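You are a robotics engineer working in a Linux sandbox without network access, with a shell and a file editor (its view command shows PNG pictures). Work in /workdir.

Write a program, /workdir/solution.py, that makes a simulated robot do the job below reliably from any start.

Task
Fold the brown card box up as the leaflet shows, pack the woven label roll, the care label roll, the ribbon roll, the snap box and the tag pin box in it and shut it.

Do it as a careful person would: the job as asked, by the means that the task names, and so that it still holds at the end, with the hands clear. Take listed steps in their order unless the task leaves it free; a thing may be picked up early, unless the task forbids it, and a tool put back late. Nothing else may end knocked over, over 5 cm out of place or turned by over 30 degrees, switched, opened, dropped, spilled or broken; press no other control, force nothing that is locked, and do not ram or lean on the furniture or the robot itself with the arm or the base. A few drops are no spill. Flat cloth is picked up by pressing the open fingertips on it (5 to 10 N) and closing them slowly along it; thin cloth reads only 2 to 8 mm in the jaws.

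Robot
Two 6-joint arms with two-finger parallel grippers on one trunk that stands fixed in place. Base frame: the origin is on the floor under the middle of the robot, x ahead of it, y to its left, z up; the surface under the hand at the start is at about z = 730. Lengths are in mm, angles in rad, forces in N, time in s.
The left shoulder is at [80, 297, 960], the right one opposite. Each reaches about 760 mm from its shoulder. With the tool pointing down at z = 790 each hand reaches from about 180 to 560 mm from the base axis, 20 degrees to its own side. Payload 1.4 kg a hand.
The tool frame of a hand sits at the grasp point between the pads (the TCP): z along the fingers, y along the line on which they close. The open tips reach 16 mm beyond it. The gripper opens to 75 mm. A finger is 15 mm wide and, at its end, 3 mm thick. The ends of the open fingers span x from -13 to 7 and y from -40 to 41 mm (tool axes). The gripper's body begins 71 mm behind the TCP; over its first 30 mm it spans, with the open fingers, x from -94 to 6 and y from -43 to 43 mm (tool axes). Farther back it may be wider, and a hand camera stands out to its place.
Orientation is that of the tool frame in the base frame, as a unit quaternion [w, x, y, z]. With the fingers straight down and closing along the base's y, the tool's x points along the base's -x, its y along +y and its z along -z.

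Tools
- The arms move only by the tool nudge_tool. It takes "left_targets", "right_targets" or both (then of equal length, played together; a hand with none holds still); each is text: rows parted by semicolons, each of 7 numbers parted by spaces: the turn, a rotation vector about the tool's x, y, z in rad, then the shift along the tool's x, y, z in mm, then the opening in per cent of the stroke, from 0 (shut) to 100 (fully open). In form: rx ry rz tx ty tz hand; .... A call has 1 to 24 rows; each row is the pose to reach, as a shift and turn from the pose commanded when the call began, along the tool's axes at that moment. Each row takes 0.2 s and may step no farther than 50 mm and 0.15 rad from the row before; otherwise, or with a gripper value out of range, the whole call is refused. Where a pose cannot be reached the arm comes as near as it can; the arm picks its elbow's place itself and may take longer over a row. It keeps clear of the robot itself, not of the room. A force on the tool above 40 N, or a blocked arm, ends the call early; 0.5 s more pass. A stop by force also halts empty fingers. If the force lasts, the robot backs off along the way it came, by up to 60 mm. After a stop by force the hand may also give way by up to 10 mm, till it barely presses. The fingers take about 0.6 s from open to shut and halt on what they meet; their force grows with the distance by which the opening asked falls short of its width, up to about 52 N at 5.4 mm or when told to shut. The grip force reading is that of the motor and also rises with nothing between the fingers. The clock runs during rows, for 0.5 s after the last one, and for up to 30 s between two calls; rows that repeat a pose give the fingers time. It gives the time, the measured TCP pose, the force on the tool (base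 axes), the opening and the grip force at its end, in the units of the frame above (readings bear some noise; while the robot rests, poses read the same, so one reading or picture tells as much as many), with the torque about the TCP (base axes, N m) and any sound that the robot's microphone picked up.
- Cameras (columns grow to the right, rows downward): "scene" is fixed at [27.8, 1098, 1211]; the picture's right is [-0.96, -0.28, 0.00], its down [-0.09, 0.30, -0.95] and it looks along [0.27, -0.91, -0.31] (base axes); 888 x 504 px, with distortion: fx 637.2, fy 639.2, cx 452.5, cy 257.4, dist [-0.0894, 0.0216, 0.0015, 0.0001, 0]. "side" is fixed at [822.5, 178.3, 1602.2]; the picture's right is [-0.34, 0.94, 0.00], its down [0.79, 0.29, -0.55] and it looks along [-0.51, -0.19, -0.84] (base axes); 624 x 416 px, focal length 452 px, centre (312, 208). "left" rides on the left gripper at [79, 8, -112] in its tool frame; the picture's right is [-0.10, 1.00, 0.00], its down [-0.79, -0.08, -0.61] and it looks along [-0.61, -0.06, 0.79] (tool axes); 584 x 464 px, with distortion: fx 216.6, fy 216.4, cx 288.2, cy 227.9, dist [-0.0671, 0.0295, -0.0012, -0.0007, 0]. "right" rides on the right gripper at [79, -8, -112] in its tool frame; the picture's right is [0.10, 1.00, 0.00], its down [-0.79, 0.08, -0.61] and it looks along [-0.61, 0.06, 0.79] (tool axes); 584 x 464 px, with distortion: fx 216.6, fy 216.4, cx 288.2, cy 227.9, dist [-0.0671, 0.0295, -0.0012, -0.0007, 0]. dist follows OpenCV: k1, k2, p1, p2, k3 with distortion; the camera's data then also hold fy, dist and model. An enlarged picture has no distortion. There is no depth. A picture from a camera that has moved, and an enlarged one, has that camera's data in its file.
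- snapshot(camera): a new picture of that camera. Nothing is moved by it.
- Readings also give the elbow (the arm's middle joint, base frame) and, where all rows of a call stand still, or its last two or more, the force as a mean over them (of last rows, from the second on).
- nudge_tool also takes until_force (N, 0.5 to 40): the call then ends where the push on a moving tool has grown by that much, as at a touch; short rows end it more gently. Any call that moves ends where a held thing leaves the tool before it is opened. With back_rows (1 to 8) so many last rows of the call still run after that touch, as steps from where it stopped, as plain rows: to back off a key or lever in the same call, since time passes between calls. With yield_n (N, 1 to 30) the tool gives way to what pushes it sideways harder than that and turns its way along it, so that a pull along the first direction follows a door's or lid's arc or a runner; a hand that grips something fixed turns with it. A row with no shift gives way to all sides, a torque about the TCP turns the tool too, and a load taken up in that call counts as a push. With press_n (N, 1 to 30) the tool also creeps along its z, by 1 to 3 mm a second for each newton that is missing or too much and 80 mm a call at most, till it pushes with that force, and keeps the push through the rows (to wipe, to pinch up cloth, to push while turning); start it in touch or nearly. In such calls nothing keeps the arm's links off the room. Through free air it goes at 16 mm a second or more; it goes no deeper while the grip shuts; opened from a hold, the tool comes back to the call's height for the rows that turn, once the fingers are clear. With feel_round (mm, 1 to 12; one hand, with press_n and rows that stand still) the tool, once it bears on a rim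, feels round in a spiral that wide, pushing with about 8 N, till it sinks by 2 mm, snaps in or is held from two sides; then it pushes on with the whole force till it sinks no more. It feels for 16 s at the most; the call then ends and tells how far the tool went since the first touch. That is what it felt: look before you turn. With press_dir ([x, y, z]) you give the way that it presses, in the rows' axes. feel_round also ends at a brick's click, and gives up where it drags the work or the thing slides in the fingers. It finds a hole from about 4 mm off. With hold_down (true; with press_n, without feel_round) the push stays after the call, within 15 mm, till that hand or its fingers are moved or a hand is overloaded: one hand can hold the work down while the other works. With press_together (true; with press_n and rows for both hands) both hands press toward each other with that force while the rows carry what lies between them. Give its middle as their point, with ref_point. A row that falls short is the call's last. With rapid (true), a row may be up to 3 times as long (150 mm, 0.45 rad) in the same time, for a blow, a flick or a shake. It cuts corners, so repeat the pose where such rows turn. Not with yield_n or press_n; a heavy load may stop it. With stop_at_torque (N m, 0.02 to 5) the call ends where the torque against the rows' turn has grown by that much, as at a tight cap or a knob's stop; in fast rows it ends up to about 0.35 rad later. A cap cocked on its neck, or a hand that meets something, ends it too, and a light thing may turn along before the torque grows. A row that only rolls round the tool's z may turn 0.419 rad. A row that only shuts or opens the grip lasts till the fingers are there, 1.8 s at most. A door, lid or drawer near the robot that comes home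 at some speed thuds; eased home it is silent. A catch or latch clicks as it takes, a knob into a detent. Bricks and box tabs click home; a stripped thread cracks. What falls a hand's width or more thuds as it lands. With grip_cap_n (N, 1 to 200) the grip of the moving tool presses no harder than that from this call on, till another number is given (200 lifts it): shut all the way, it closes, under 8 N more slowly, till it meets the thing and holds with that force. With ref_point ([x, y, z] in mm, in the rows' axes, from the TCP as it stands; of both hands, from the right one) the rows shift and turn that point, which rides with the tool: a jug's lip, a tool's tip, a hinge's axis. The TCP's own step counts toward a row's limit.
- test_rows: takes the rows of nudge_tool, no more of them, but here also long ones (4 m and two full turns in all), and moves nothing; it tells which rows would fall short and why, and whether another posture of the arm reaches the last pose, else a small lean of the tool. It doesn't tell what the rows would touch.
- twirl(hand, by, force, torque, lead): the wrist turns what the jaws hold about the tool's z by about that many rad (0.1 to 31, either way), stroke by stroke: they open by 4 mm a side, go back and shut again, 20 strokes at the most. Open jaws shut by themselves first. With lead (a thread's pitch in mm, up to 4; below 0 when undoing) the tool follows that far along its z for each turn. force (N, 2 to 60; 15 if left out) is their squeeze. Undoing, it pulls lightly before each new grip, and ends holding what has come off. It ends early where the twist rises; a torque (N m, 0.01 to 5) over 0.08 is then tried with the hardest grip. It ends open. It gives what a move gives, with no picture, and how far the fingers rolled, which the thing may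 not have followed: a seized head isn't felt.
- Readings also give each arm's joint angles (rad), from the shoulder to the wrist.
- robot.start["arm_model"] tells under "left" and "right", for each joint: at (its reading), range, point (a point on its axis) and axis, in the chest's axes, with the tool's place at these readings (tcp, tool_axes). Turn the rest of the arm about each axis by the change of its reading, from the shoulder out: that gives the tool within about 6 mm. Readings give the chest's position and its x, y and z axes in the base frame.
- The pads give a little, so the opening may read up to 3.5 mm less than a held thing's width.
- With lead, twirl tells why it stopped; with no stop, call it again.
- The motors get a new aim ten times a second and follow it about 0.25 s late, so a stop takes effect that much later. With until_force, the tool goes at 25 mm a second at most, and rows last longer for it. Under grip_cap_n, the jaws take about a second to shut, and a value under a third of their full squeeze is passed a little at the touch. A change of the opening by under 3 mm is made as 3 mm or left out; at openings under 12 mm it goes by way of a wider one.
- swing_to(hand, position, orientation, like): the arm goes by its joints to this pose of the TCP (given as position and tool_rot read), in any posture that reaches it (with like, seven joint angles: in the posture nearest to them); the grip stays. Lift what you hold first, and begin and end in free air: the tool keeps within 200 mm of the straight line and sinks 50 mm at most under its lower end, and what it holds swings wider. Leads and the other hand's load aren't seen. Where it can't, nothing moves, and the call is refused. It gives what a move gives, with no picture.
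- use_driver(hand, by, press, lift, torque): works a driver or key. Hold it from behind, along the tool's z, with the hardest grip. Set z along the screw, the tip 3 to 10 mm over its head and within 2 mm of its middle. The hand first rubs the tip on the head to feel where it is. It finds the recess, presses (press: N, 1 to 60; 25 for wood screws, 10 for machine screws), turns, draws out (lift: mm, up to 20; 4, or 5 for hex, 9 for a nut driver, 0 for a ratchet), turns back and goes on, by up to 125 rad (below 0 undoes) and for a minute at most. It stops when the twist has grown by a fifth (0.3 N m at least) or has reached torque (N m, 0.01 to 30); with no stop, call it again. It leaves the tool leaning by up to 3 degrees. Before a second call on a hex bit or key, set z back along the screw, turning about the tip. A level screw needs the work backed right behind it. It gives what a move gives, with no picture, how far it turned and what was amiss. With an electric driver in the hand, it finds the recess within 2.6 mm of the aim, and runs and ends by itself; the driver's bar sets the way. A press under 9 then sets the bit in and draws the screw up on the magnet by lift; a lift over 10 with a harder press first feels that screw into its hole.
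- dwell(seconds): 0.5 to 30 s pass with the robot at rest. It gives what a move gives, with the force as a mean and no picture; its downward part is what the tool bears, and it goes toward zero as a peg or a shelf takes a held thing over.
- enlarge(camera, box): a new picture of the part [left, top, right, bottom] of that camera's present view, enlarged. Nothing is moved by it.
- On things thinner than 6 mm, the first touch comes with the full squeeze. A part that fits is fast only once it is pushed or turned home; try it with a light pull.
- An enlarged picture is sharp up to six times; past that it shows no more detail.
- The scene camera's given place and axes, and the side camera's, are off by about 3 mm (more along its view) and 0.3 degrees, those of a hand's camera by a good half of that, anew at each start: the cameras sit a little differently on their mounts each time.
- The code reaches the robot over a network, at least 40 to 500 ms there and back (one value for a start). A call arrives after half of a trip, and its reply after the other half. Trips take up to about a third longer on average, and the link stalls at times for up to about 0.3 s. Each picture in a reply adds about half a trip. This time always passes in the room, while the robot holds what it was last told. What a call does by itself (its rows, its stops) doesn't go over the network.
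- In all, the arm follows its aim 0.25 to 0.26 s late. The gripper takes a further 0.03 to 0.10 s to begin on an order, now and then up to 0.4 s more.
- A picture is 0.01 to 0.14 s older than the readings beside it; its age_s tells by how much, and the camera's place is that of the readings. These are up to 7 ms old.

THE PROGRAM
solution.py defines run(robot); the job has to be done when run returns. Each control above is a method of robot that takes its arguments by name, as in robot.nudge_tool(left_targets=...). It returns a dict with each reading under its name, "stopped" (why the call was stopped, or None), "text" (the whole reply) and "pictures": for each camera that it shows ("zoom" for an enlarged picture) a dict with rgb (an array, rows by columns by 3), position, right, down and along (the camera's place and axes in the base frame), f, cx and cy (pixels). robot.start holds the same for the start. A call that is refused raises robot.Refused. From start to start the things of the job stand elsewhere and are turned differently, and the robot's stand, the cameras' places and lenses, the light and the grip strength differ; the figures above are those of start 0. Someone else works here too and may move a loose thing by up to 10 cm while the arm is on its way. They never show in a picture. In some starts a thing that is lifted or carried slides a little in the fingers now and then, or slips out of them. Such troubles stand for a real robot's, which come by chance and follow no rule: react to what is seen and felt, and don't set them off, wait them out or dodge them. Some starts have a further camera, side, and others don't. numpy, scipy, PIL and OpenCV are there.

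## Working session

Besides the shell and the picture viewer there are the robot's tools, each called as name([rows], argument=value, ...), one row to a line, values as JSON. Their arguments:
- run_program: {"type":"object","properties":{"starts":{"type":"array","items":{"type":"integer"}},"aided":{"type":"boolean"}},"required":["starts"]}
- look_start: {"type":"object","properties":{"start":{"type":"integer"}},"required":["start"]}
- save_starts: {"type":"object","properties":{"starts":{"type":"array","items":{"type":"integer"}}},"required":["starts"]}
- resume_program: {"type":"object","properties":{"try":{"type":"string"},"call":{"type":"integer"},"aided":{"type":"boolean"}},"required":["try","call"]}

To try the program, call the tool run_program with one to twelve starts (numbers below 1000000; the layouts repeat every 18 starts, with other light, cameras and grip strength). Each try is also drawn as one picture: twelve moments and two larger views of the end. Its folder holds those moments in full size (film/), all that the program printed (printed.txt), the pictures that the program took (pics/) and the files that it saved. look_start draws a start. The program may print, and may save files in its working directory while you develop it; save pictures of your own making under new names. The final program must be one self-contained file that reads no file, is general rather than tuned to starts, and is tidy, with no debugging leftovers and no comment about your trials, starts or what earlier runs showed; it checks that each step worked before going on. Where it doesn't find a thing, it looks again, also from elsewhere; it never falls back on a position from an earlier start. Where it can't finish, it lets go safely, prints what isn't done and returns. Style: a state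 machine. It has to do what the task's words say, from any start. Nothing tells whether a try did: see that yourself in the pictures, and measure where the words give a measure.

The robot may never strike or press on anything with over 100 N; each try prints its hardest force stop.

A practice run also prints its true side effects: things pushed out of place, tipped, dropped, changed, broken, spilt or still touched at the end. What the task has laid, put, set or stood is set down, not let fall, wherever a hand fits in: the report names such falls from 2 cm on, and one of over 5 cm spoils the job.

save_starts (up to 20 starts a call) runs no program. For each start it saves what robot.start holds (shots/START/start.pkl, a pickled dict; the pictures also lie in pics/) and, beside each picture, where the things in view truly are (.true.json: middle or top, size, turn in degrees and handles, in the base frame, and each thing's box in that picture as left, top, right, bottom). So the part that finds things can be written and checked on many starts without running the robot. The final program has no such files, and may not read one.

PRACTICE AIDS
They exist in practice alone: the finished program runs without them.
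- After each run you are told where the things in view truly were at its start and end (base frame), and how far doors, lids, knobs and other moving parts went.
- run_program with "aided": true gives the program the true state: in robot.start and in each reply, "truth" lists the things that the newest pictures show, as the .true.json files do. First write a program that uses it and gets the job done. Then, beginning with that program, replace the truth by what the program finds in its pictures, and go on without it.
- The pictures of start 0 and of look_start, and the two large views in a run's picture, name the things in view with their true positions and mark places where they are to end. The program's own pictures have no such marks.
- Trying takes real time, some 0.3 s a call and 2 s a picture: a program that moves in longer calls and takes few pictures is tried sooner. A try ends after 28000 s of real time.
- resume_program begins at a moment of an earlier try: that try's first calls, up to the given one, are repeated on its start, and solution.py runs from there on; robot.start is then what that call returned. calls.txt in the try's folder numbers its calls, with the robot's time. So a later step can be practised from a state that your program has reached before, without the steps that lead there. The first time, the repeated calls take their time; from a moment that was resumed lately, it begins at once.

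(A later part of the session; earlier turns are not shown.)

```bash
cd /workdir && head -c 29000 src/6_*.py
```

```text
"§ Folding"
"# A grip says where along a crease a hand works, how it leans along the crease (a tangent), which of its two possible rolls it has, and how far it tilts to get under a panel's edge."
Grip=namedtuple('Grip','station lean roll tilt',defaults=[0])
"# For a panel that is prised off the table: its depth, the moment that folds it (N mm), and the places along its crease to work at."
Leaf=namedtuple('Leaf','depth moment stations')
LEAVES={'right side':Leaf(45.2,250,(-25,0,25)),'left side':Leaf(45.2,250,(-25,0,25)),'right wing':Leaf(36.5,195,(0,13,26)),'left wing':Leaf(36.5,195,(0,-13,-26)),'flap':Leaf(36.7,230,(-55,-25,0,25,55))}
LEANS=(-0.3,-0.15,0,0.15,0.3)
def grips(stations,leans=LEANS,tilts=(0,)): return[Grip(*values) for values in product(stations,leans,(1,-1),tilts)]
def grip_cost(grip): return 80*grip.lean**2+abs(grip.station)/15
def finger(crease,grip,x,z,force=None,width=0,tilt=0,outer=False):
    """The step that puts one fingertip's inner edge at (x, z) in a crease's frame, pushing with force (x, z).

    The finger is the one nearer to the parent panel's middle, or else the outer one.
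    """
    along=unit([tilt,grip.lean,-1]);closing=unit(np.array([1,0,0])-along*along[0])
    edge=np.array([x,grip.station,z+6*abs(grip.lean)]);centre=edge+closing*width/2*(-1 if outer else 1)
    pose=crease@axes_frame(grip.roll*closing,along,centre-16*along)
    force=None if force is None else crease[:3,:3]@[force[0],0,force[1]]
    return Step(pose,width,force,apply(crease,[x,grip.station,z]))
def astride(crease,grip,angle,depth,width,offset=0):
    """The step with the jaws astride a panel that stands at an angle, the TCP at depth from its crease."""
    c,s=cos_sin(angle);normal=np.array([-s,0,c])
    centre=depth*np.array([c,0,s])+[0,grip.station,0]+offset*normal
    return Step(crease@axes_frame(grip.roll*normal,-unit([c,grip.lean,s]),centre),width)
LAG=np.array([7,7,0.05])
def slide_box(cell,goal):
    """Slide and turn the box towards a pose, with one fingertip pressed on each of its ends."""
    belief=cell.belief;flat=belief.angle('front')<4
    fronts=product((-55,0,55),(-140,) if flat else(-20,15));backs=product((-45,0,45),(165,200))
    ends=[(list(fronts),9 if flat else 6),(list(backs),9 if flat else 12)]
    def way(choice,start,end,n):
        spot,hand,out,side,force=choice;poses=np.linspace(start,end,n)
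        return[pressing(leaning(hand,apply(box_frame(pose),[*spot,HALF_CARD]),out,MIRROR[hand]*side),force) for pose in poses]
    def key_steps(choice):
        steps=way(choice,start,end,2);return steps+[steps[0].up(60)]
    start=belief.part('box');change=np.r_[goal[:2]-start[:2],wrap(goal[2]-start[2])];obstacles=belief.standing()
    change+=np.clip(change/3,-LAG,LAG)
    for part in(1,0.6,0.3):
        end=start+part*change;options=[[],[]]
        for found,(spots,force) in zip(options,ends):
            spots=[spot for spot in spots if min(apply(box_frame(pose),[*spot,0])[0] for pose in(start,end))>cell.near_edge+10]
            for hand in HANDS:
                choices=[c for c in product(spots,[hand],(0,0.25,0.5),(0,0.25),[force]) if cell.rate(hand,key_steps(c)[::2],obstacles)[0]>3]
                found+=cell.options(choices,key_steps,lambda c:abs(c[0][0])/10+(10*c[2]+5*c[3])-abs(c[0][1])/10,(),[hand])
            found.sort(key=lambda option:-option.value)
        if all(found and found[0].slack>5 for found in options): break
    choices={option.hand:option.choice for option in cell.team(*options)[:2]}
    cell.travel({hand:key_steps(choice)[-1] for hand,choice in choices.items()});cell.look(*HANDS)
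    start=belief.part('box');n=int(max(np.hypot(*(end-start)[:2])/14,abs(end-start)[2]/0.06))+3
    ways={hand:way(choice,start,end,n) for hand,choice in choices.items()};drag={}
    cell.move_both({hand:[steps[0].up(10),steps[0].slack(),steps[0]] for hand,steps in ways.items()},hold=1)
    for hand,steps in ways.items():
        run=tip_of(steps[-1].pose)-tip_of(steps[0].pose);drag[hand]=0.42*choices[hand][-1]*run/max(np.linalg.norm(run),25)
    cell.move_both({hand:[step.adding(drag[hand]) for step in steps[1:]] for hand,steps in ways.items()},150,hold=1)
    for _ in range(3):
        lags={hand:(tip_of(ways[hand][-1].pose)-tip_of(cell.pose(hand)))[:2] for hand in HANDS}
        if max(map(np.linalg.norm,lags.values()))<9: break
        for hand in HANDS:
            give=compliance(hand,cell.joints(hand),tip_of(cell.pose(hand)))[:2,:2]
            drag[hand][:2]+=0.8*np.linalg.solve(give,lags[hand])
            drag[hand]*=min(1,0.7*choices[hand][-1]/np.linalg.norm(drag[hand]))
        cell.move_both({hand:[ways[hand][-1].adding(drag[hand])] for hand in HANDS},hold=1)
    release={}
    for hand in HANDS:
        pose=raised(cell.pose(hand),ways[hand][-1].pose[2,3]-cell.pose(hand)[2,3]);press=pressing(pose,choices[hand][-1])
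        cell.wanted[hand]=cell.wanted[hand]._replace(q=belief.motor_angles(hand,pose))
        release[hand]=[press,press,press.slack(),press.up(10),press.up(65)]
    cell.move_both(release);belief.expect('box',end-np.clip((end-start)/4,-LAG,LAG),LAG)
def tow_box(cell,goal):
    """Take the locked front wall by its faces, and draw the box to a pose."""
    belief=cell.belief;wall=inverse(belief.box())@belief.crease('front');start=belief.part('box')
    def at(grip,pose,width): return astride(box_frame(pose)@wall,grip,90,41,width,3)
    def key_steps(grip): return[step for pose in(start,goal) for step in(at(grip,pose,34),at(grip,pose,34).up(50))]
    goal=np.r_[goal[:2],start[2]+wrap(goal[2]-start[2])];choices=grips((-30,0,30),(-0.5,-0.25,0,0.25,0.5))
    plan=cell.best(cell.options(choices,key_steps,lambda grip:30*grip.lean**2+abs(grip.station)/10,np.zeros((0,3))))
    hand,grip=plan.hand,plan.choice
    cell.approach(hand,at(grip,start,34),height=50);start=belief.part('box')
    cell.move(hand,[at(grip,start,34)],hold=1);cell.move(hand,[at(grip,start,0)],hold=5,grip_cap_n=20)
    if cell.opening(hand)<3: raise Trouble('the front wall was missed')
    cell.move(hand,[at(grip,pose,0) for pose in np.linspace(start,goal,4)[1:]],70,0.3)
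    end=at(grip,goal,34);end=end._replace(pose=cell.creep(hand,end._replace(width=0))@end.pose)
    cell.move(hand,[end]*4+[end.up(60)]);belief.expect('box',goal,LAG)
def prise(cell,name):
    """Break a flat panel's crease: one finger stands on its parent, the other lifts the panel's edge."""
    belief=cell.belief;crease=belief.crease(name);depth,_,stations=LEAVES[name]
    inset=min(25,66-depth);pinch=13 if name in SIDES else 15 if name in WINGS else 18;pivot=11
    def stand(grip,tilt,width,jaws,press=0,share=0,z=HALF_CARD):
        step=finger(crease,grip,-inset,z,(-min(4,pinch/4) if press and not jaws else 0,-press),width,np.tan(np.radians(tilt)))
        point=apply(crease,[share*width-inset,grip.station+6*np.sign(grip.lean),0])
        return step._replace(width=jaws,point=point)
    def key_steps(grip): return[stand(grip,-2,OPEN,OPEN,PRESS,0.2),stand(grip,12,62,62,PRESS),stand(grip,-2,OPEN,OPEN,z=55)]
    choices=grips(stations+(-48,48)*(name in SIDES),(-0.25,-0.15,-0.07,0,0.07,0.15,0.25))
    plan=cell.best(cell.options(choices,key_steps,lambda grip:abs(grip.station)/15+90*abs(grip.lean),cell.obstacles()))
    hand,grip=plan.hand,plan.choice;level=-2.6-cell.variety*cell.random.uniform(0,0.15)
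    cell.approach(hand,stand(grip,level,OPEN,OPEN),height=55);crease=belief.crease(name)
    crease=cell.creep(hand,stand(grip,level,OPEN,OPEN,z=10))@crease
    cell.move(hand,[stand(grip,level,OPEN,OPEN),stand(grip,level,OPEN,OPEN,6,0.4)],40,hold=1)
    crease=belief.crease(name);cell.move(hand,[stand(grip,level,OPEN,OPEN,PRESS,0.4)],40,hold=1)
    held=False
    for again in(True,False):
        cell.move(hand,[stand(grip,level,inset+depth,0,PRESS,0.45)],40,hold=4,grip_cap_n=9)
        cell.move(hand,[stand(grip,level,inset+depth,0,PRESS,0.2)],40,hold=1,grip_cap_n=pinch)
        caught=cell.opening(hand);inset=float(np.clip(caught-depth,15,38))
        rock=[stand(grip,tilt,caught-tilt/4,0,PRESS) for tilt in np.linspace(level,pivot,5)[1:]]
        cell.move(hand,rock,60,0.4,hold=2);holds=cell.opening(hand)>max(depth+3,caught-10);held|=holds
        opened=rock[-1]._replace(width=OPEN)
        if not(again and holds and inset<OPEN-depth-7): break
        cell.move(hand,[opened,stand(grip,pivot,OPEN,OPEN,PRESS),stand(grip,level,OPEN,OPEN,PRESS,0.4)],40,0.2,hold=1)
    away=[opened,opened._replace(force=opened.force/2),stand(grip,pivot,OPEN,OPEN,5),stand(grip,pivot,OPEN,OPEN,z=10),stand(grip,0,OPEN,OPEN,z=60)]
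    cell.move(hand,away,90,0.4);belief.expect(name,7*held,5)
    return held
def bend(cell,name,final):
    """Push a prised panel over to an angle, or flat on its parent, while the other hand holds the box."""
    belief=cell.belief;crease=belief.crease(name);depth,moment,stations=LEAVES[name]
    bite=7.5 if name in SIDES else 10;reach=depth-bite;first=max(0,belief.angle(name));width=OPEN if first<40 else 50;flatten=final>150
    def at(grip,x,z,force=None):
        return finger(crease,grip,x,z,force,width,-np.interp(x/depth,[0.4,0.9],[0.12,grip.tilt]),outer=True)
    def heave(grip,angle):
        """While the panel is low, it is friction on its edge that takes it up."""
        c,s=cos_sin(angle);push=np.interp(angle,[15,35],[1.6,1.2]);lift=(min(1,(angle-first+2)/14)-push*s)/c
        return at(grip,depth*c,low+depth*(s-cos_sin(first)[1]),moment/depth*np.array([-push,lift]))
    def arc(grip,angle):
        m=moment*(1 if first<25 else np.clip((angle-first+15)/(0.67*first+25),0.1,1));c,s=cos_sin(angle)
        if angle<90:
            push=m*np.interp(angle,[10,50,78,90],[1.45/depth,1/depth,0.8/depth,0.8/reach])
            return at(grip,depth*c+HALF_CARD*s,min(depth*s-min(bite,9),reach),(-push,0.3*m/depth*c))
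        push=m/reach*np.interp(angle,[90,120,150],[0.82,0.7,0.3])
        return at(grip,reach*c+HALF_CARD*s,reach*s-HALF_CARD*c,(-push,m/reach*c))
    def angle_at(point):
        x,_,z=apply(inverse(crease),point)
        return np.degrees(np.arccos(min(1,(x-1.2)/depth)) if x>1.2 else np.arctan2(max(z,1),x)+HALF_CARD/reach)
    def flat(grip,angle=165,force=24,slant=14):
        c,s=cos_sin(slant);return arc(grip,angle).slack().adding(force*(1 if name in SIDES else 0.8)*crease[:3,:3]@[-s,0,-c])
    def key_steps(grip):
        return[heave(grip,first) if first<25 else at(grip,outside,low,(-7,0)),arc(grip,100),at(grip,10,85),flat(grip) if flatten else arc(grip,final+25)]
    c,s=cos_sin(first);outside,low=max(0,depth*c)+9,-HALF_CARD if first<25 else min(depth*s-bite-2,reach-1)
    moving=[NAMES[i] for i in CARRIED[name]];obstacles=cell.obstacles(skip=moving)
    choices=grips(stations,tilts=(0.12,0.2) if first<25 else(0.12,))
    workers=cell.options(choices,key_steps,lambda grip:grip_cost(grip)-25*grip.tilt,obstacles)
    if name=='flap': spots={(x,y):(170-y)/2 for x in(-55,-30,0,30,55) for y in(130,150,170)}
    else:
        sideways={-50:0,50:0,**({-85:12,85:12} if name in SIDES else{})}
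        spots={tuple(apply(inverse(belief.box())@crease,[-x,y,0])[:2]):cost for x in(95,130,165) for y,cost in sideways.items()}
    helpers=cell.holders(spots,obstacles,moment/depth*crease[:3,0],cost_of=spots.get)
    worker,helper,_=cell.team(workers,helpers);hand,grip=worker.hand,worker.choice
    hold_down=cell.approach(hand,at(grip,outside,low),pressing(helper.choice[0]));crease=belief.crease(name)
    cell.descend(hand,[at(grip,outside,low+8*(first<25))],hold_down)
    if first<25:
        touch=at(grip,outside,low,(0,-5));cell.move(hand,[touch.slack(),touch._replace(force=touch.force/2),touch],20,hold=1)
        crease=raised(crease,np.clip(cell.reached(hand,touch)[2]-touch.point[2]+0.5,-6,6))
        shove=[at(grip,outside-9,low,(-part*moment/depth,-2.5)) for part in(0.5,1,1.6,1.6)]
        cell.braced(hand,shove+[heave(grip,angle) for angle in np.arange(first,36,2.5)],hold_down,speed=30)
    target=min(final,122 if name in SIDES else 145);angle=swing(cell,hand,hold_down,crease,lambda angle:arc(grip,angle),angle_at,max(first,35),target)
    away=[at(grip,0,depth+8 if angle>110 else reach),at(grip,30,depth+5),at(grip,30,85)]
    if flatten and angle>target-15:
        presses=[flat(grip,133,8,40)]*(name in SIDES)+[flat(grip,143,12,27),flat(grip,150,23,21),flat(grip,165,24,13)]
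        cell.braced(hand,presses,hold_down,speed=12,hold=5);angle=168
        away=[at(grip,-reach,6),at(grip,-0.6*reach,reach)]+away
    cell.braced(hand,away,hold_down);cell.let_go(OTHER[hand])
    belief.expect(name,max(first,sprung_back(angle)),6)
def sprung_back(angle): return 0.6*(angle-10)
def swing(cell,hand,hold_down,crease,arc,angle_at,angle,final):
    """Swing a panel along an arc, pushing the harder the more it lags. Returns the angle that it reached."""
    extra=np.zeros(2);goal=angle
    def directions(angle):
        c,s=cos_sin(max(angle,75));return crease[:3,:3]@np.array([[-s,c],[0,0],[c,s]])
    for _ in range(int((final-angle)/20)+7):
        previous,goal=goal,min(final,max(angle+20,goal-5))
        way=np.linspace(max(min(previous,goal),angle),goal,4)[1:]
        cell.braced(hand,[arc(a).adding(directions(a)@extra) for a in way],hold_down,speed=60)
        step=arc(goal);point=cell.reached(hand,step);angle=angle_at(point)
        if angle>final-7: break
        axes=directions((angle+goal)/2);give=axes.T@compliance(hand,cell.joints(hand),point)@axes
        change=np.linalg.solve(give,axes.T@(step.point-point))*[1,0.5*(angle>35)]
        extra=np.clip(extra+change,[-6,-2.5],[6,2.5])
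    return angle
"# Points on the shut fingers, from the middle of their tips."
SHUT_FINGERS=np.array([(6-t*(12+0.85*d),y*(1.5+0.14*d),-d) for d in range(0,57,8) for t in(0,0.25,0.5,0.75,1) for y in(1,-1)])
def fold_ear(cell,name,final):
    """Sweep an ear of a standing side inwards with shut fingers, lifting it so that it clears the floor."""
    belief=cell.belief;crease=belief.crease(name);depth=58 if 'front' in name else 52;reach=depth-11
    sx,sy=(1 if 'right' in name else -1),(-1 if 'front' in name else 1)
    upright=belief.crease(name,{PANELS[name].parent:90});first=belief.angle(name)
    def contact(choice,angle,crease):
        """Rotation and tip of the hand, the ear's normal, how the push would tip the side, and its lever."""
        R=rot_z(choice[1]*np.radians(angle)*sx*sy)@choice[0];c,s=cos_sin(angle)
        outward,normal=crease[:3,:3]@[c,0,s],crease[:3,:3]@[-s,0,c];up=np.sign(crease[2,1])*crease[:3,1]
        points=SHUT_FINGERS@R.T;lever,lead,height=reach+points@outward,points@normal,11+points@up
        touching=(lever<depth+2)&(height<46-np.maximum(0,lever-depth+20)/2)
        front=lead[touching].max();touching&=lead>front-0.7
        tip=crease[:3,3]+reach*outward-12*up-normal*(front+HALF_CARD);tip[2]=max(tip[2],TABLE+11)
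        return R,tip,normal,c*(height/np.maximum(lever,5))[touching].max(),lever[touching].min()
    def at(choice,angle,force=0,gap=0):
        R,tip,normal=contact(choice,angle,crease)[:3];lift=np.interp(angle,[-5,25,70,120],[0,1,1,0])*UP
        tip=tip-gap*normal+5*lift
        return Step(frame(R,tip-16*R[:,2]),0,force*(normal+0.8*lift),tip)
    def key_steps(choice):
        start=at(choice,first,gap=9).slack();return[start,at(choice,70).slack(),at(choice,final,2.5),start.up(60)]
    obstacles=cell.obstacles(skip=[name]);workers=[]
    for hand in HANDS:
        choices=[]
        for out,side,roll,follow in product((-0.15,0,0.2,0.4,0.6,0.8),(-0.4,-0.2,0,0.2,0.4),0.45*np.arange(-4,5),(0,0.4,0.8)):
            choice=(leaning(hand,apply(crease,[25,0,25]),out,side,roll)[:3,:3],follow)
            tipping=max(contact(choice,angle,upright)[3] for angle in(10,30,50))
            lever=tipping<0.8 and min(contact(choice,angle,crease)[4] for angle in(80,110,final))
            if lever>20: choices.append((*choice,4*abs(out)+6*abs(side)+35*tipping+0.3*(reach-lever)))
        workers+=cell.options(choices,key_steps,lambda choice:choice[2],obstacles,[hand])
    spots=[(-40*sx,-35*sy),(0,-35*sy),(-40*sx,0)]
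    if sy<0 or belief.angle('front')<5: spots+=[(x*sx,150 if sy<0 else -95) for x in(0,-50)]
    worker,helper,_=cell.team(sorted(workers,key=lambda option:-option.value),cell.holders(spots,cell.obstacles()))
    hand,choice=worker.hand,worker.choice
    hold_down=cell.approach(hand,at(choice,first,gap=9),pressing(helper.choice[0]));crease=belief.crease(name)
    cell.descend(hand,[at(choice,first,gap=9)],hold_down)
    stages=[[at(choice,angle,2) for angle in angles] for angles in(np.linspace(first,100,14),np.linspace(110,final,4))]
    cell.follow(hand,stages,tolerance=7,most=5,tries=2,speed=50);cell.stay(hand,2)
    cell.move(hand,[at(choice,115,1),at(choice,85),at(choice,55),at(choice,55).up(60)]);cell.let_go(OTHER[hand])
    belief.expect(name,sprung_back(final+5),6);belief.loosen(PANELS[name].parent,4)
def set_panel(cell,name,to,leave):
    """Take a standing panel by its faces, tilt it to one angle and leave it at another."""
    belief=cell.belief;crease=belief.crease(name);first=np.clip(belief.angle(name),75,100);depth=LEAVES[name].depth-19
    def key_steps(grip):
        start=astride(crease,grip,first,depth,34);return[start,astride(crease,grip,to,depth,3),start.up(55)]
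    choices=grips(LEAVES[name].stations,(-0.5,-0.25,0,0.25,0.5))
    plan=cell.best(cell.options(choices,key_steps,lambda grip:30*grip.lean**2+abs(grip.station)/10,cell.obstacles(skip=[name])))
    hand,grip=plan.hand,plan.choice
    cell.approach(hand,astride(crease,grip,first,depth,34),height=55);crease=belief.crease(name)
    def at(angle,width,down=0): return astride(crease,grip,angle,depth,width).adding(-down*UP)
    cell.move(hand,[at(first,34)],hold=1)
    cell.move(hand,[at(first,0)]*4+[at(to,0,2)]*3,150,grip_cap_n=20)
    cell.move(hand,[at(leave,0,1)]*2+[at(leave,30)]*3+[at(leave,30).up(60)],100)
    belief.expect(name,leave-2,3);belief.loosen('box',[6,6,0.03])
def plan_front(cell,key_steps,rows,counter):
    crease=cell.belief.crease('front');obstacles=cell.obstacles(skip=FRONT_WALL)
    workers=cell.options(grips((-15,0,15)),key_steps,lambda grip:abs(grip.station)/5+120*abs(grip.lean),obstacles)
    worker,helper,_=cell.team(workers,cell.holders(product((-35,0,35),rows),obstacles,counter*crease[:3,0]))
    return worker.hand,worker.choice,pressing(helper.choice[0])
def lift_front(cell,fully):
    """Push on the edge of the flat front wall: a little way to break its creases, or fully upright."""
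    belief=cell.belief;crease=belief.crease('front');span,lift,shove=95.5,4.1,10.5
    def at(grip,x,z,force=None): return finger(crease,grip,x,z,force,60,-0.12,outer=True)
    def chord(grip,angle,push):
        c,s=cos_sin(angle);return at(grip,(span-1)*c,(span-1)*s-HALF_CARD,(-push,(lift*min(1,angle/17)-push*s)/c))
    def arc(grip,angle):
        c,s=cos_sin(angle);return at(grip,(span-1)*c+2*s,0.9*(span-1)*s-4,(-lift*(1.7-0.6*s),0.3*lift*c))
    def key_steps(grip): return[at(grip,span,0,(-7,0)),arc(grip,90) if fully else chord(grip,25,shove),at(grip,span+8,60)]
    hand,grip,hold_down=plan_front(cell,key_steps,(30,45),4)
    hold_down=cell.approach(hand,at(grip,span+9,0),hold_down);crease=belief.crease('front')
    cell.descend(hand,[at(grip,span+9,8),at(grip,span+9,0,(0,-2))],hold_down)
    cell.braced(hand,[at(grip,span,0,(-5,-2))],hold_down,0.8,30,hold=1)
    if fully:
        cell.move(hand,[arc(grip,angle) for angle in range(6,61,3)],60)
        cell.follow(hand,[[arc(grip,angle) for angle in angles] for angles in((68,76,84),(88,92))],5,14);cell.stay(hand,5)
        cell.move(hand,[arc(grip,75),at(grip,55,72),at(grip,85,70),at(grip,85,125)],100)
    else:
        way=[chord(grip,angle,shove) for angle in[*np.linspace(2,25,13)]+[25]*5]
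        cell.move(hand,[at(grip,span,0,(-shove,-1))]*3+way+[chord(grip,25,8)],60)
        cell.move(hand,[chord(grip,17,6),chord(grip,8,3),at(grip,span+12,8),at(grip,span+14,60)])
    cell.let_go(OTHER[hand])
    for name in FRONT_WALL: belief.expect(name,48 if fully and name=='front' else 1,5 if fully else 2)
    for name in SIDES+EARS[:2]: belief.loosen(name,3*fully)
def front_point(angles,depth,offset=0):
    """A point (x, z) at some depth on the inner wall, and that wall's normal."""
    c,s=cos_sin(np.cumsum(angles));normal=np.array([-s[2],c[2]])
    return np.array([45,6.7,depth])@np.c_[c,s]-offset*normal,normal
LOCKED=dict(zip(FRONT_WALL+SIDES+EARS[:2],(89.4,86,93,89.8,89.8,89.6,89.6)))
def roll_front(cell):
    """Raise the front wall, roll the inner wall down behind it with one finger, and pinch the two together."""
    belief=cell.belief;crease=belief.crease('front');front,top,inner=(belief.angle(name) for name in FRONT_WALL)
    def at(grip,z,force=None,width=52,tilt=0,x=2.5):
        """The outer finger is at x, the inner one at height z."""
        return finger(crease,grip,x-width/np.hypot(1,tilt),z,force,width,-tilt)
    def on_inner(grip,angles,force):
        (x,z),normal=front_point(angles,33,2);return finger(crease,grip,x,z,force*normal,52,-0.55)
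    def way_up(grip):
        if front>80: return[at(grip,26,None,40,x=12)]
        if top+inner>50: return[at(grip,58,(push,0),tilt=0.55,x=x) for x,push in((85,0),(32,0),(2.5,-4))]
        start=np.array([front,0.8*(top+inner),0.2*(top+inner)]);upright=np.r_[91,start[1:]+[10,6]]
        way=[*np.linspace(start,upright,6),*np.linspace(upright,(91,62,12),4)[1:]]
        return[on_inner(grip,start-[14,0,0],0)]+[on_inner(grip,angles,min(4.5,1.5+i/2)) for i,angles in enumerate(way)]
    def key_steps(grip):
        way=way_up(grip);return[way[0],way[-1],at(grip,14,(0,-18),10),way[0].up(45)]
    hand,grip,hold_down=plan_front(cell,key_steps,(20,38),3)
    hold_down=cell.approach(hand,way_up(grip)[0],hold_down,45);crease=belief.crease('front')
    cell.descend(hand,way_up(grip)[:1],hold_down,3*crease[:3,0]);down=0
    if front<=80:
        cell.clicks=0
        over=[at(grip,z,(-2.5,-4),width,tilt) for z,width,tilt in((50,48,0.42),(42,44,0.28),(35,41,0.14),(28,38,0))]
        down=4-cell.follow(hand,[way_up(grip)[1:],over],5,7,2,60)[2]
    for width in(32,26,21,16,11,5):
        step=at(grip,np.interp(width,[17,38],[14,25]),(0,-down),max(width,9),-0.08)._replace(width=width)
        cell.move(hand,[step],30,hold=2,grip_cap_n=45);down=np.clip(down+0.2*(cell.reached(hand,step)-step.point)[2],0,9)
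    def release(height):
        here=np.clip(tip_of(cell.pose(hand))[2]-crease[2,3],5,25)
        cell.move(hand,[at(grip,here,None,9)._replace(width=4)],hold=1)
        cell.move(hand,[at(grip,here,None,21,x=8)]*3+[at(grip,height,None,21,x=8)])
    for squeeze in(12,9,15):
        if cell.clicks: break
        release(31);cell.move(hand,[at(grip,31,None,9)._replace(width=4)],hold=4,grip_cap_n=squeeze)
        cell.move(hand,[at(grip,z,(0,-push),9)._replace(width=4) for z,push in((25,12),(20,22))],hold=3)
    release(80);cell.let_go(OTHER[hand])
    for name,angle in LOCKED.items():
        if cell.clicks or name in FRONT_WALL: belief.expect(name,angle,0.7 if cell.clicks else 4)
def seat_front(cell):
    """Press on top of the locked front wall, so that it is level."""
    def seat(grip): return finger(cell.belief.crease('front'),grip,-4.5,47,(0,-20),2.5)._replace(width=0)
    plan=cell.best(cell.options(grips([0]),lambda grip:[seat(grip),seat(grip).up(45)],grip_cost,cell.obstacles(skip=FRONT_WALL)))
    hand=plan.hand;cell.approach(hand,seat(plan.choice),height=45);press=seat(plan.choice)
    cell.move(hand,[press.up(5)],hold=1);cell.move(hand,[press._replace(force=press.force*part) for part in(0,0.25,0.5,0.75,1)],hold=3)
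    cell.let_go(hand)
def lift_back(cell):
    """Lift the lid by a wing, so that the back wall's crease takes a set."""
    belief=cell.belief;highest=54
    def at(choice,angle,width=0):
        name,tilt,roll=choice;lid=min(0.55*angle,4);axes=belief.crease('back')[:3,:3]
        centre=apply(belief.crease(name,{'back':angle,'lid':lid}),[0,0,24])
        c,s=cos_sin(tilt+0.36*(angle+lid));pose=axes_frame(roll*axes[:,1],axes@[s,0,-c],centre)
        c,s=cos_sin(angle+lid-15)
        return Step(pose,width,4.2*min(1,angle/12)*axes@[-s,0,c],centre)
    def key_steps(choice): return[at(choice,0,30),at(choice,highest,30),at(choice,0,30).up(50)]
    workers=[]
    for name in WINGS:
        later=belief.standing({'back':highest,'lid':8},[name])
        found=cell.options(product([name],(-15,0,10),(1,-1)),key_steps,lambda choice:abs(choice[1])/5,cell.obstacles(skip=[name]))
        workers+=[option for option in found if cell.rate(option.hand,key_steps(option.choice)[1:2],later)[0]>0]
    helpers=cell.holders(product((-55,-30,0,30,55),(-25,5)),cell.obstacles())
    worker,helper,_=cell.team(sorted(workers,key=lambda option:-option.value),helpers);hand,choice=worker.hand,worker.choice
    hold_down=cell.approach(hand,at(choice,0,34),pressing(helper.choice[0]),55)
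    cell.descend(hand,[at(choice,0,34)],hold_down);cell.move(hand,[at(choice,0)],hold=3,grip_cap_n=18)
    cell.move(hand,[at(choice,angle) for angle in np.linspace(4,highest,15)],hold=2)
    rest=at(choice,sprung_back(highest),34).slack()
    cell.move(hand,[at(choice,0.75*highest),rest._replace(width=0),rest,rest,rest,rest.back(45)]);cell.let_go(OTHER[hand])
    belief.expect('back',27,6);belief.expect('lid',0,3);belief.expect(choice[0],90,3)
def press_lid(cell):
    """Press a lid home whose flap and wings are inside."""
    belief=cell.belief;height=apply(belief.crease('flap'),[-20,0,-HALF_CARD])[2]-TABLE-HALF_CARD
    plan=cell.best(cell.holders(product((-20,0,20),(-40,)),cell.obstacles(),z=height));hand=plan.hand
    over=pressing(plan.choice[0]);cell.approach(hand,over,height=50);home=pressing(raised(over.pose,46.6-height),18)
    cell.move(hand,[over.up(3),home.slack(),home],40,hold=4);cell.let_go(hand)
    for name,angle in(('back',88),('lid',92),('flap',87)): belief.expect(name,angle,2)
def lid_point(back,lid,depth,offset=HALF_CARD):
    """A point (x, z) at some depth on the lid's outside in the back crease's frame, and the lid's normal."""
    c,s=cos_sin(back+lid);normal=np.array([-s,c])
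    return 45.1*np.array(cos_sin(back))+depth*np.array([c,s])-offset*normal,normal
class Lid:
    """The steps with which one hand pushes the lid over and the other one tucks in its flap."""
    def __init__(self,cell):
        self.cell=cell;self.back,self.lid,self.flap=(cell.belief.angle(name) for name in('back','lid','flap'))
        self.bowed=self.lid+0.7*(15+0.67*self.lid)*(self.lid<25)
    def push(self,grip,back,lid,moment,gap=0,more=(0,0)):
        """On the lid's outside; past upright the jaws open, so that the rear finger backs the back wall."""
        crease=self.cell.belief.crease('back')
        if back+lid<75:
            (x,z),normal=lid_point(back,lid,123);force=moment/123*unit(normal*[1,0.5])*(1+0.8*normal[1])
            return finger(crease,grip,x+gap-1,z-27,force,0,-0.35)
        over=np.clip((back+lid-100)/27,0,1);depth=100-30*over;(x,z),normal=lid_point(back,lid,depth)
        force=moment/depth*(normal-[0,0.45*abs(normal[0])*over])*[1-0.4*over,1]+more
        return finger(crease,grip,x+gap+3,z,force,OPEN*over,-0.35-0.23*over)
    def rise(self,grip):
        angles=np.linspace(self.back,90,int((90-self.back)/4)+2);shares=np.minimum(1,(angles-self.back+6)/(0.67*self.back+15))
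        return[self.push(grip,back,self.lid+share*(self.bowed-self.lid),300*share) for back,share in zip(angles,shares)]
    def tuck(self,grip,lid,flap,gap=0):
        c,s=cos_sin(90+lid+flap);normal=np.array([-s,c])
        x,z=lid_point(90,lid,123,0)[0]+24*np.array([c,s])-(HALF_CARD+gap)*normal
        force=7*np.clip((flap-self.flap+8)/(0.67*self.flap+18),0,1)*(gap==0)
        return finger(self.cell.belief.crease('back'),grip,x-3,max(z,49),force*normal,0,0.45)
    def hold_down(self,grip,force=20):
        """On top of the front wall, leaning away from the lid."""
        return finger(self.cell.belief.crease('back'),grip,-129.5,46.5,(0,-force),0,0.55)
    def take_up(self,shutting):
        """Plan both hands, hover, look and come down. Returns the pushing hand and both grips."""
        cell=self.cell;counter=5*cell.belief.crease('back')[:3,0]
        def pushes(grip):
            steps=[self.push(grip,self.back,self.lid,0,12),self.push(grip,90,self.bowed,300)]
            return[self.push(grip,90,88,370,0,(0,-12)),self.push(grip,90,37,370)]*shutting+steps
        def holds(grip):
            steps=[self.tuck(grip,66,self.flap,14),self.tuck(grip,68,105),self.tuck(grip,77,105)]
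            return[self.hold_down(grip).adding(counter)]+steps*shutting
        leans=(-0.3,0,0.3);swept=[cell.obstacles({'back':91,'lid':lid},FRONT_WALL) for lid in((30,50) if shutting else(15,))]
        workers=cell.options(grips((-60,-30,0,30,60),leans),pushes,grip_cost,cell.obstacles(skip=COVER),alone=int(shutting))
        worker,helper,_=cell.team(workers,cell.options(grips((-40,-20,0,20,40),leans),holds,grip_cost,np.vstack(swept)))
        hand,grip,hold=worker.hand,worker.choice,helper.choice
        cell.travel({ha
```

```bash
cd /workdir && tail -c +29001 src/6_*.py; cat src/8_*.py
```

```text
nd:self.push(grip,self.back,self.lid,0,25).up(70),OTHER[hand]:self.hold_down(hold).up(55)});cell.look(*HANDS)
        cell.descend(hand,[self.push(grip,self.back,self.lid,0,gap) for gap in(20,4)],self.hold_down(hold))
        cell.braced(hand,self.rise(grip),self.hold_down(hold),1.8)
        return hand,grip,hold
    def raise_back(self):
        """Stand the back wall up. It leans out again until the lid holds it."""
        cell=self.cell;hand,grip,hold=self.take_up(False);cell.stay(hand,5)
        clear=self.push(grip,44,8,0,22)
        cell.braced(hand,[self.push(grip,70,8,150),self.push(grip,50,6,0),clear,clear.up(70)],self.hold_down(hold),1.8,100)
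        cell.let_go(OTHER[hand]);cell.belief.expect('back',46,4);cell.belief.expect('lid',1,3)
    def shut(self):
        """Push the lid over, bend its flap in behind the front wall, and press it home."""
        cell=self.cell;belief=cell.belief;hand,grip,hold=self.take_up(True);helper=OTHER[hand]
        for first,last,share,press in((self.bowed,30,1.2,20),(max(34,self.bowed),50,1,15)):
            if first<last:
                way=[self.push(grip,90,lid,345) for lid in np.linspace(first,last,6)]
                cell.braced(hand,way,self.hold_down(hold,press),share,60)
        cell.move(helper,[self.hold_down(hold,2),self.hold_down(hold).up(8),self.tuck(hold,66,self.flap,30)])
        inward=belief.crease('back')[:3,0];ways={hand:-UP,helper:inward};extra=dict.fromkeys(HANDS,0)
        def steer(lids,flaps,tries):
            """Both hands go on together, and each makes up for its lag."""
            for attempt in range(tries):
                steps={hand:[self.push(grip,90,lid,320).adding(-extra[hand]*UP) for lid in lids]}
                if flaps:
                    steps[helper]=[self.tuck(hold,*angles).adding(extra[helper]*inward) for angles in zip(lids,flaps)]
                    steps[hand]=[push.adding(-0.8*(tuck.force@inward)*inward) for push,tuck in zip(*steps.values())]
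                cell.move_both({side:way[-1:] if attempt else way for side,way in steps.items()},50,hold=1)
                lags={side:(way[-1].point-cell.reached(side,way[-1]))@ways[side] for side,way in steps.items()}
                if max(map(abs,lags.values()))<2.5: break
                for side,lag in lags.items(): extra[side]=np.clip(extra[side]+np.clip(0.3*lag,-2.5,2.5),-5,6)
        steer((54,58,62,66),None,3)
        belief.expect('back',90.5,1);belief.expect('lid',66,4)
        cell.settle_on([cell.snapshot(helper)],0.2)
        cell.move(helper,[self.tuck(hold,66,self.flap,gap) for gap in(14,3)],60)
        steer([66]*4,[*np.linspace(self.flap,94,4)],2);steer((67,68),(100,105),3);steer((71,74,77,79),(106,106,105,103),2)
        away=[self.tuck(hold,79,95,8),self.tuck(hold,75,90,20),self.tuck(hold,75,90,40).up(40)]
        pushes=[self.push(grip,90,lid,340,0,(0,-down)) for lid,down in((80,4),(84,8),(91,14))]
        cell.move_both({helper:away,hand:pushes},50,hold=5)
        free=Step(frame(p=4*belief.crease('back')[:3,0])@cell.aim(hand))
        cell.move(hand,[free,free.back(20),free.back(90)],50)
        for name,angle in(('back',88),('lid',92),('flap',87)): belief.expect(name,angle,2)
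"§ The job"
class GiveUp(Exception):
    """A step has failed too often."""
WINDOWS={**dict.fromkeys(SIDES,(83,125)),**dict.fromkeys(EARS[:2],(80,110)),**dict.fromkeys(EARS[2:],(86,125)),**dict.fromkeys(WINGS,(87,125)),'flap':(50,150)}
"# Where the box lies for each stage: its least x, its least distance from the table's edge, how far it lies to the side that its front faces, and by how many degrees its lid is turned away from the robot. Panels on the robot's side need table under their edges."
STAGES={'near side':(400,150,25,4),'walls':(372,48,42,5),'front':(374,55,12,4),'near wing':(395,97,105,15),'cover':(382,55,92,-3),'contents':(380,70,25,4)}
class Job:
    """The state machine. Each state makes one move, checks its outcome and names the state to go on with."""
    def __init__(self,robot):
        self.cell=Cell(robot);self.belief=self.cell.belief
        self.tries=Counter();self.prised=set();self.in_doubt=();self.stage=None;self.state=self.survey
    def run(self):
        shaken=False
        while self.state:
            try:
                if shaken: self.recover()
                shaken=False;self.state=self.state()
            except Trouble as trouble:
                print(f'{self.state.__name__}: {trouble}');shaken=True
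                self.attempt('get past '+self.state.__name__,16)
    def attempt(self,what,limit):
        """Count a try at something. Later tries choose more freely among the ways to do it."""
        self.cell.variety=min(12,5*self.tries[what]);self.tries[what]+=1
        if self.tries[what]>limit: raise GiveUp(f'could not {what}')
    def recover(self):
        self.cell.withdraw()
        if self.state!=self.survey and not self.cell.hold: self.check_creases()
    def work_on(self,*creases):
        """Mark creases as unknown until they have been measured again."""
        self.in_doubt=creases
    def check_creases(self):
        self.cell.observe(*self.in_doubt);self.in_doubt=()
    def is_set(self,name): return WINDOWS[name][0]<=self.belief.angle(name)<=WINDOWS[name][1]
    def nearest_first(self,names): return sorted(names,key=lambda name:self.belief.crease(name)[0,3])
    def work_pose(self,stage):
        """Where the box is to lie for a stage, turned the way that is nearer to how it lies now."""
        cell=self.cell;least_x,from_edge,y,turn=STAGES[stage];x=max(least_x,cell.near_edge+from_edge)
        if np.cos(self.belief.part('box')[2])<0: return np.array([x,y,np.radians(180+turn)])
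        return np.array([x,min(-y,cell.left_bound-290),np.radians(-turn)])
    def position(self,stage):
        """Bring the box to its place for a stage. Once there, it may drift farther while the work goes well."""
        goal=self.work_pose(stage);leeway=1.7 if stage==self.stage and not self.cell.variety else 1
        for _ in range(5):
            x,y,turn=self.belief.part('box')-goal;near=stage.startswith('near')
            if -13*leeway<x<(12+18*near)*leeway and abs(y)<20*leeway and abs(wrap(turn))<0.1*leeway: break
            if self.make_room([goal],CLEAR-12): continue
            (tow_box if self.belief.angle('front')>80 else slide_box)(self.cell,goal);self.cell.observe();leeway*=1.15
        self.stage=stage
    def zone(self,goals):
        """Points on the table that the box covers on its way to some poses."""
        start=self.belief.part('box');points=fold_points(panel_frames(self.belief.angles()),FACE_PANEL,FACE_POINT)[::2]
        changes=[np.r_[goal[:2]-start[:2],wrap(goal[2]-start[2])] for goal in goals]
        poses=[start+t*change for change in changes for t in np.linspace(0,1,6)]
        return np.vstack([apply(box_frame(pose),points)[:,:2] for pose in poses or[start]])
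    def in_the_way(self,goals,margin):
        zone=self.zone(goals);gaps={name:cdist([place[:2,3]],zone).min() for name,place in self.cell.items.items()}
        return sorted((name for name in gaps if gaps[name]<margin),key=lambda name:-self.cell.items[name][0,3])
    def make_room(self,goals,margin):
        """Move one item that is in the way to a free spot. Returns whether there was any."""
        names=self.in_the_way(goals,margin)
        if names: self.attempt(f'move the {names[0]} aside',7);self.set_aside(names[0],self.zone(goals))
        return bool(names)
    def spare_places(self,name,origin,zone):
        folded={**dict.fromkeys(CREASES,90),'back':46,'lid':0,'flap':65}
        later=apply(box_frame(self.work_pose('contents'))@inverse(self.belief.box()),self.belief.standing(folded))
        return spare_places(self.cell,name,origin[:2,3],zone,np.r_[later,self.cell.obstacles(skip=[name,*NAMES])])
    def set_aside(self,name,zone):
        spare=self.spare_places(name,self.cell.items[name],zone);hold,_=plan_hold(self.cell,name,spare)
        if hold is None: raise Trouble(f'no way to move the {name} was found')
        set_down(self.cell,pick_up(self.cell,hold),spare)
    def tend_items(self):
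        """Set down an item that a trouble has left in a hand, and look for those that are lost."""
        cell=self.cell
        if cell.hold and is_held(cell,cell.hold):
            hold=cell.hold;start=cell.aim(hold.hand)@inverse(hold.at(frame(),0).pose)
            fits_in=self.state==self.pack and best_place(cell,hold,None)[0]>-3 and self.tries['get past pack']%3
            set_down(cell,start,None if fits_in else self.spare_places(hold.name,start,self.zone([self.work_pose('contents')])))
        cell.hold=None;lost=[name for name in ITEMS if name not in cell.places()]
        if lost and(missing:=search(cell,lost)): raise Trouble(f'the {missing[0]} was not found')
    def survey(self):
        """Find the blank and the items, and learn the arms' errors from views of the blank."""
        cell,belief=self.cell,self.belief;self.attempt('find the box and the items',4)
        pictures=[cell.snapshot(camera) for camera in('scene',*HANDS)]
        belief.forget();belief.expect('box',belief.locate(pictures)[0],[25,25,0.1])
        for picture in pictures: belief.align(picture)
        if not cell.calibrate(): return self.survey
        blank=apply(belief.box(),RIM_POINT)
        self.tend_items();items=np.array([place[:2,3] for place in cell.items.values()])
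        cell.near_edge=blank[:,0].min()+25;cell.far_bound=max(items[:,0].max()+45,630)
        cell.right_bound=min(items[:,1].min(),-360)-70;cell.left_bound=max(items[:,1].max()+60,blank[:,1].max()+20,230)
        return self.clear
    def clear(self):
        """Move items that lie where the blank is to be folded."""
        self.tend_items()
        return self.clear if self.make_room([self.work_pose('near side'),self.work_pose('walls')],CLEAR) else self.sides
    def raise_leaf(self,name,final,stage):
        self.attempt(f'fold the {name}',10);self.tend_items();self.position(stage);self.work_on(*(NAMES[i] for i in CARRIED[name]))
        if self.belief.angle(name)>=20 or name in self.prised:
            self.prised.discard(name);bend(self.cell,name,final);self.check_creases();return
        if not prise(self.cell,name): self.check_creases()
        if self.belief.angle(name)>4.5: self.prised.add(name)
        self.work_on()
    def sides(self):
        for name,stage in zip(self.nearest_first(SIDES),('near side','walls')):
            if not self.is_set(name): self.raise_leaf(name,170,stage);return self.sides
        return self.ears
    def ears(self):
        """Turn the four ears in, and leave the sides upright."""
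        for name in EARS[::-1]:
            if not self.is_set(name) and self.tries[f'fold the {name}']<4:
                self.attempt(f'fold the {name}',4);self.position('walls');self.work_on(*(NAMES[i] for i in CARRIED[PANELS[name].parent]))
                fold_ear(self.cell,name,158 if 'front' in name else 161);self.check_creases()
                return self.ears
        for name in SIDES:
            if not 85<self.belief.angle(name)<96 and not self.tries[f'right the {name}']:
                self.attempt(f'right the {name}',3);self.work_on(name);set_panel(self.cell,name,95,90);self.check_creases()
                return self.ears
        return self.front
    def front(self):
        """Raise the front wall, and roll it over the ears until its tabs click."""
        cell=self.cell;self.attempt('lock the front wall',8);self.position('front');self.work_on(*FRONT_WALL)
        if self.belief.angle('front')<20: lift_front(cell,False);lift_front(cell,True)
        else: roll_front(cell)
        if cell.clicks: self.work_on('front');seat_front(cell)
        self.check_creases()
        return self.cover if cell.clicks and self.belief.angle('front')>80 else self.front
    def cover(self):
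        """Crease the lid's wings and its flap."""
        for name,final,stage in zip((*self.nearest_first(WINGS),'flap'),(170,170,125),('near wing','cover','cover')):
            if not self.is_set(name): self.raise_leaf(name,final,stage);return self.cover
        return self.back
    def back(self):
        angle=self.belief.angle('back')
        if angle>38: return self.pack
        self.attempt('raise the back wall',7);self.position('contents');self.work_on('back','lid')
        if angle<15: lift_back(self.cell)
        else: Lid(self.cell).raise_back()
        self.check_creases()
        return self.back
    def pack(self):
        """Put the next item in its slot, by way of a nearer spot if need be, and look into the box."""
        cell=self.cell;self.tend_items()
        name=next((name for name in ITEMS if name not in cell.packed or not fits(name,cell.packed[name])),None)
        if name is None: return self.shut
        self.attempt(f'pack the {name}',9);self.position('contents');hold,slack=plan_hold(cell,name)
        if slack<2 and name in cell.items and self.tries[f'pack the {name}']%3: self.set_aside(name,self.zone([]));return self.pack
        if hold is None: raise Trouble(f'no way to pack the {name} was found')
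        set_down(cell,pick_up(cell,hold),None);self.check_contents()
        return self.pack
    def check_contents(self):
        cell=self.cell;names=list(cell.packed);pictures=cell.observe()
        finds=[spot_items(cell,picture,names,self.belief.box()[:3,3],(110,110)) for picture in pictures]
        for name in names:
            cell.forget(name);seen=[found[name] for found in finds if name in found]
            if seen: cell.note(name,max(seen,key=lambda find:find[0])[1])
    def gape(self): return 180-self.belief.angle('back')-self.belief.angle('lid')
    def shut(self):
        self.attempt('shut the lid',6);self.position('contents');self.work_on('back','lid','flap')
        if self.gape()<17 and self.belief.angle('flap')>75: press_lid(self.cell)
        else: Lid(self.cell).shut()
        return self.check
    def check(self):
        """Let the card settle with the hands off, and see that the lid has stayed down."""
        self.cell.travel(dict.fromkeys(HANDS));self.cell.call('dwell',seconds=5);self.check_creases()
        if self.gape()>(3 if self.tries['shut the lid']<3 else 6) or self.belief.angle('flap')<75: return self.shut
        self.cell.travel(dict.fromkeys(HANDS))
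        return None
    def abandon(self,reason):
        """Let go safely and tell what is left to do."""
        with suppress(Trouble): self.cell.withdraw()
        with suppress(Trouble):
            if self.cell.hold: self.tend_items()
        with suppress(Trouble): self.cell.travel(dict.fromkeys(HANDS))
        unpacked=', '.join(name for name in ITEMS if name not in self.cell.packed) or 'nothing'
        print(f'Not done: {reason} (state {self.state.__name__}). The box is not shut. Still to pack: {unpacked}.')
def run(robot):
    job=Job(robot)
    try: job.run()
    except GiveUp as reason: job.abandon(reason)
    else: print('The box is folded, packed and shut.')
```

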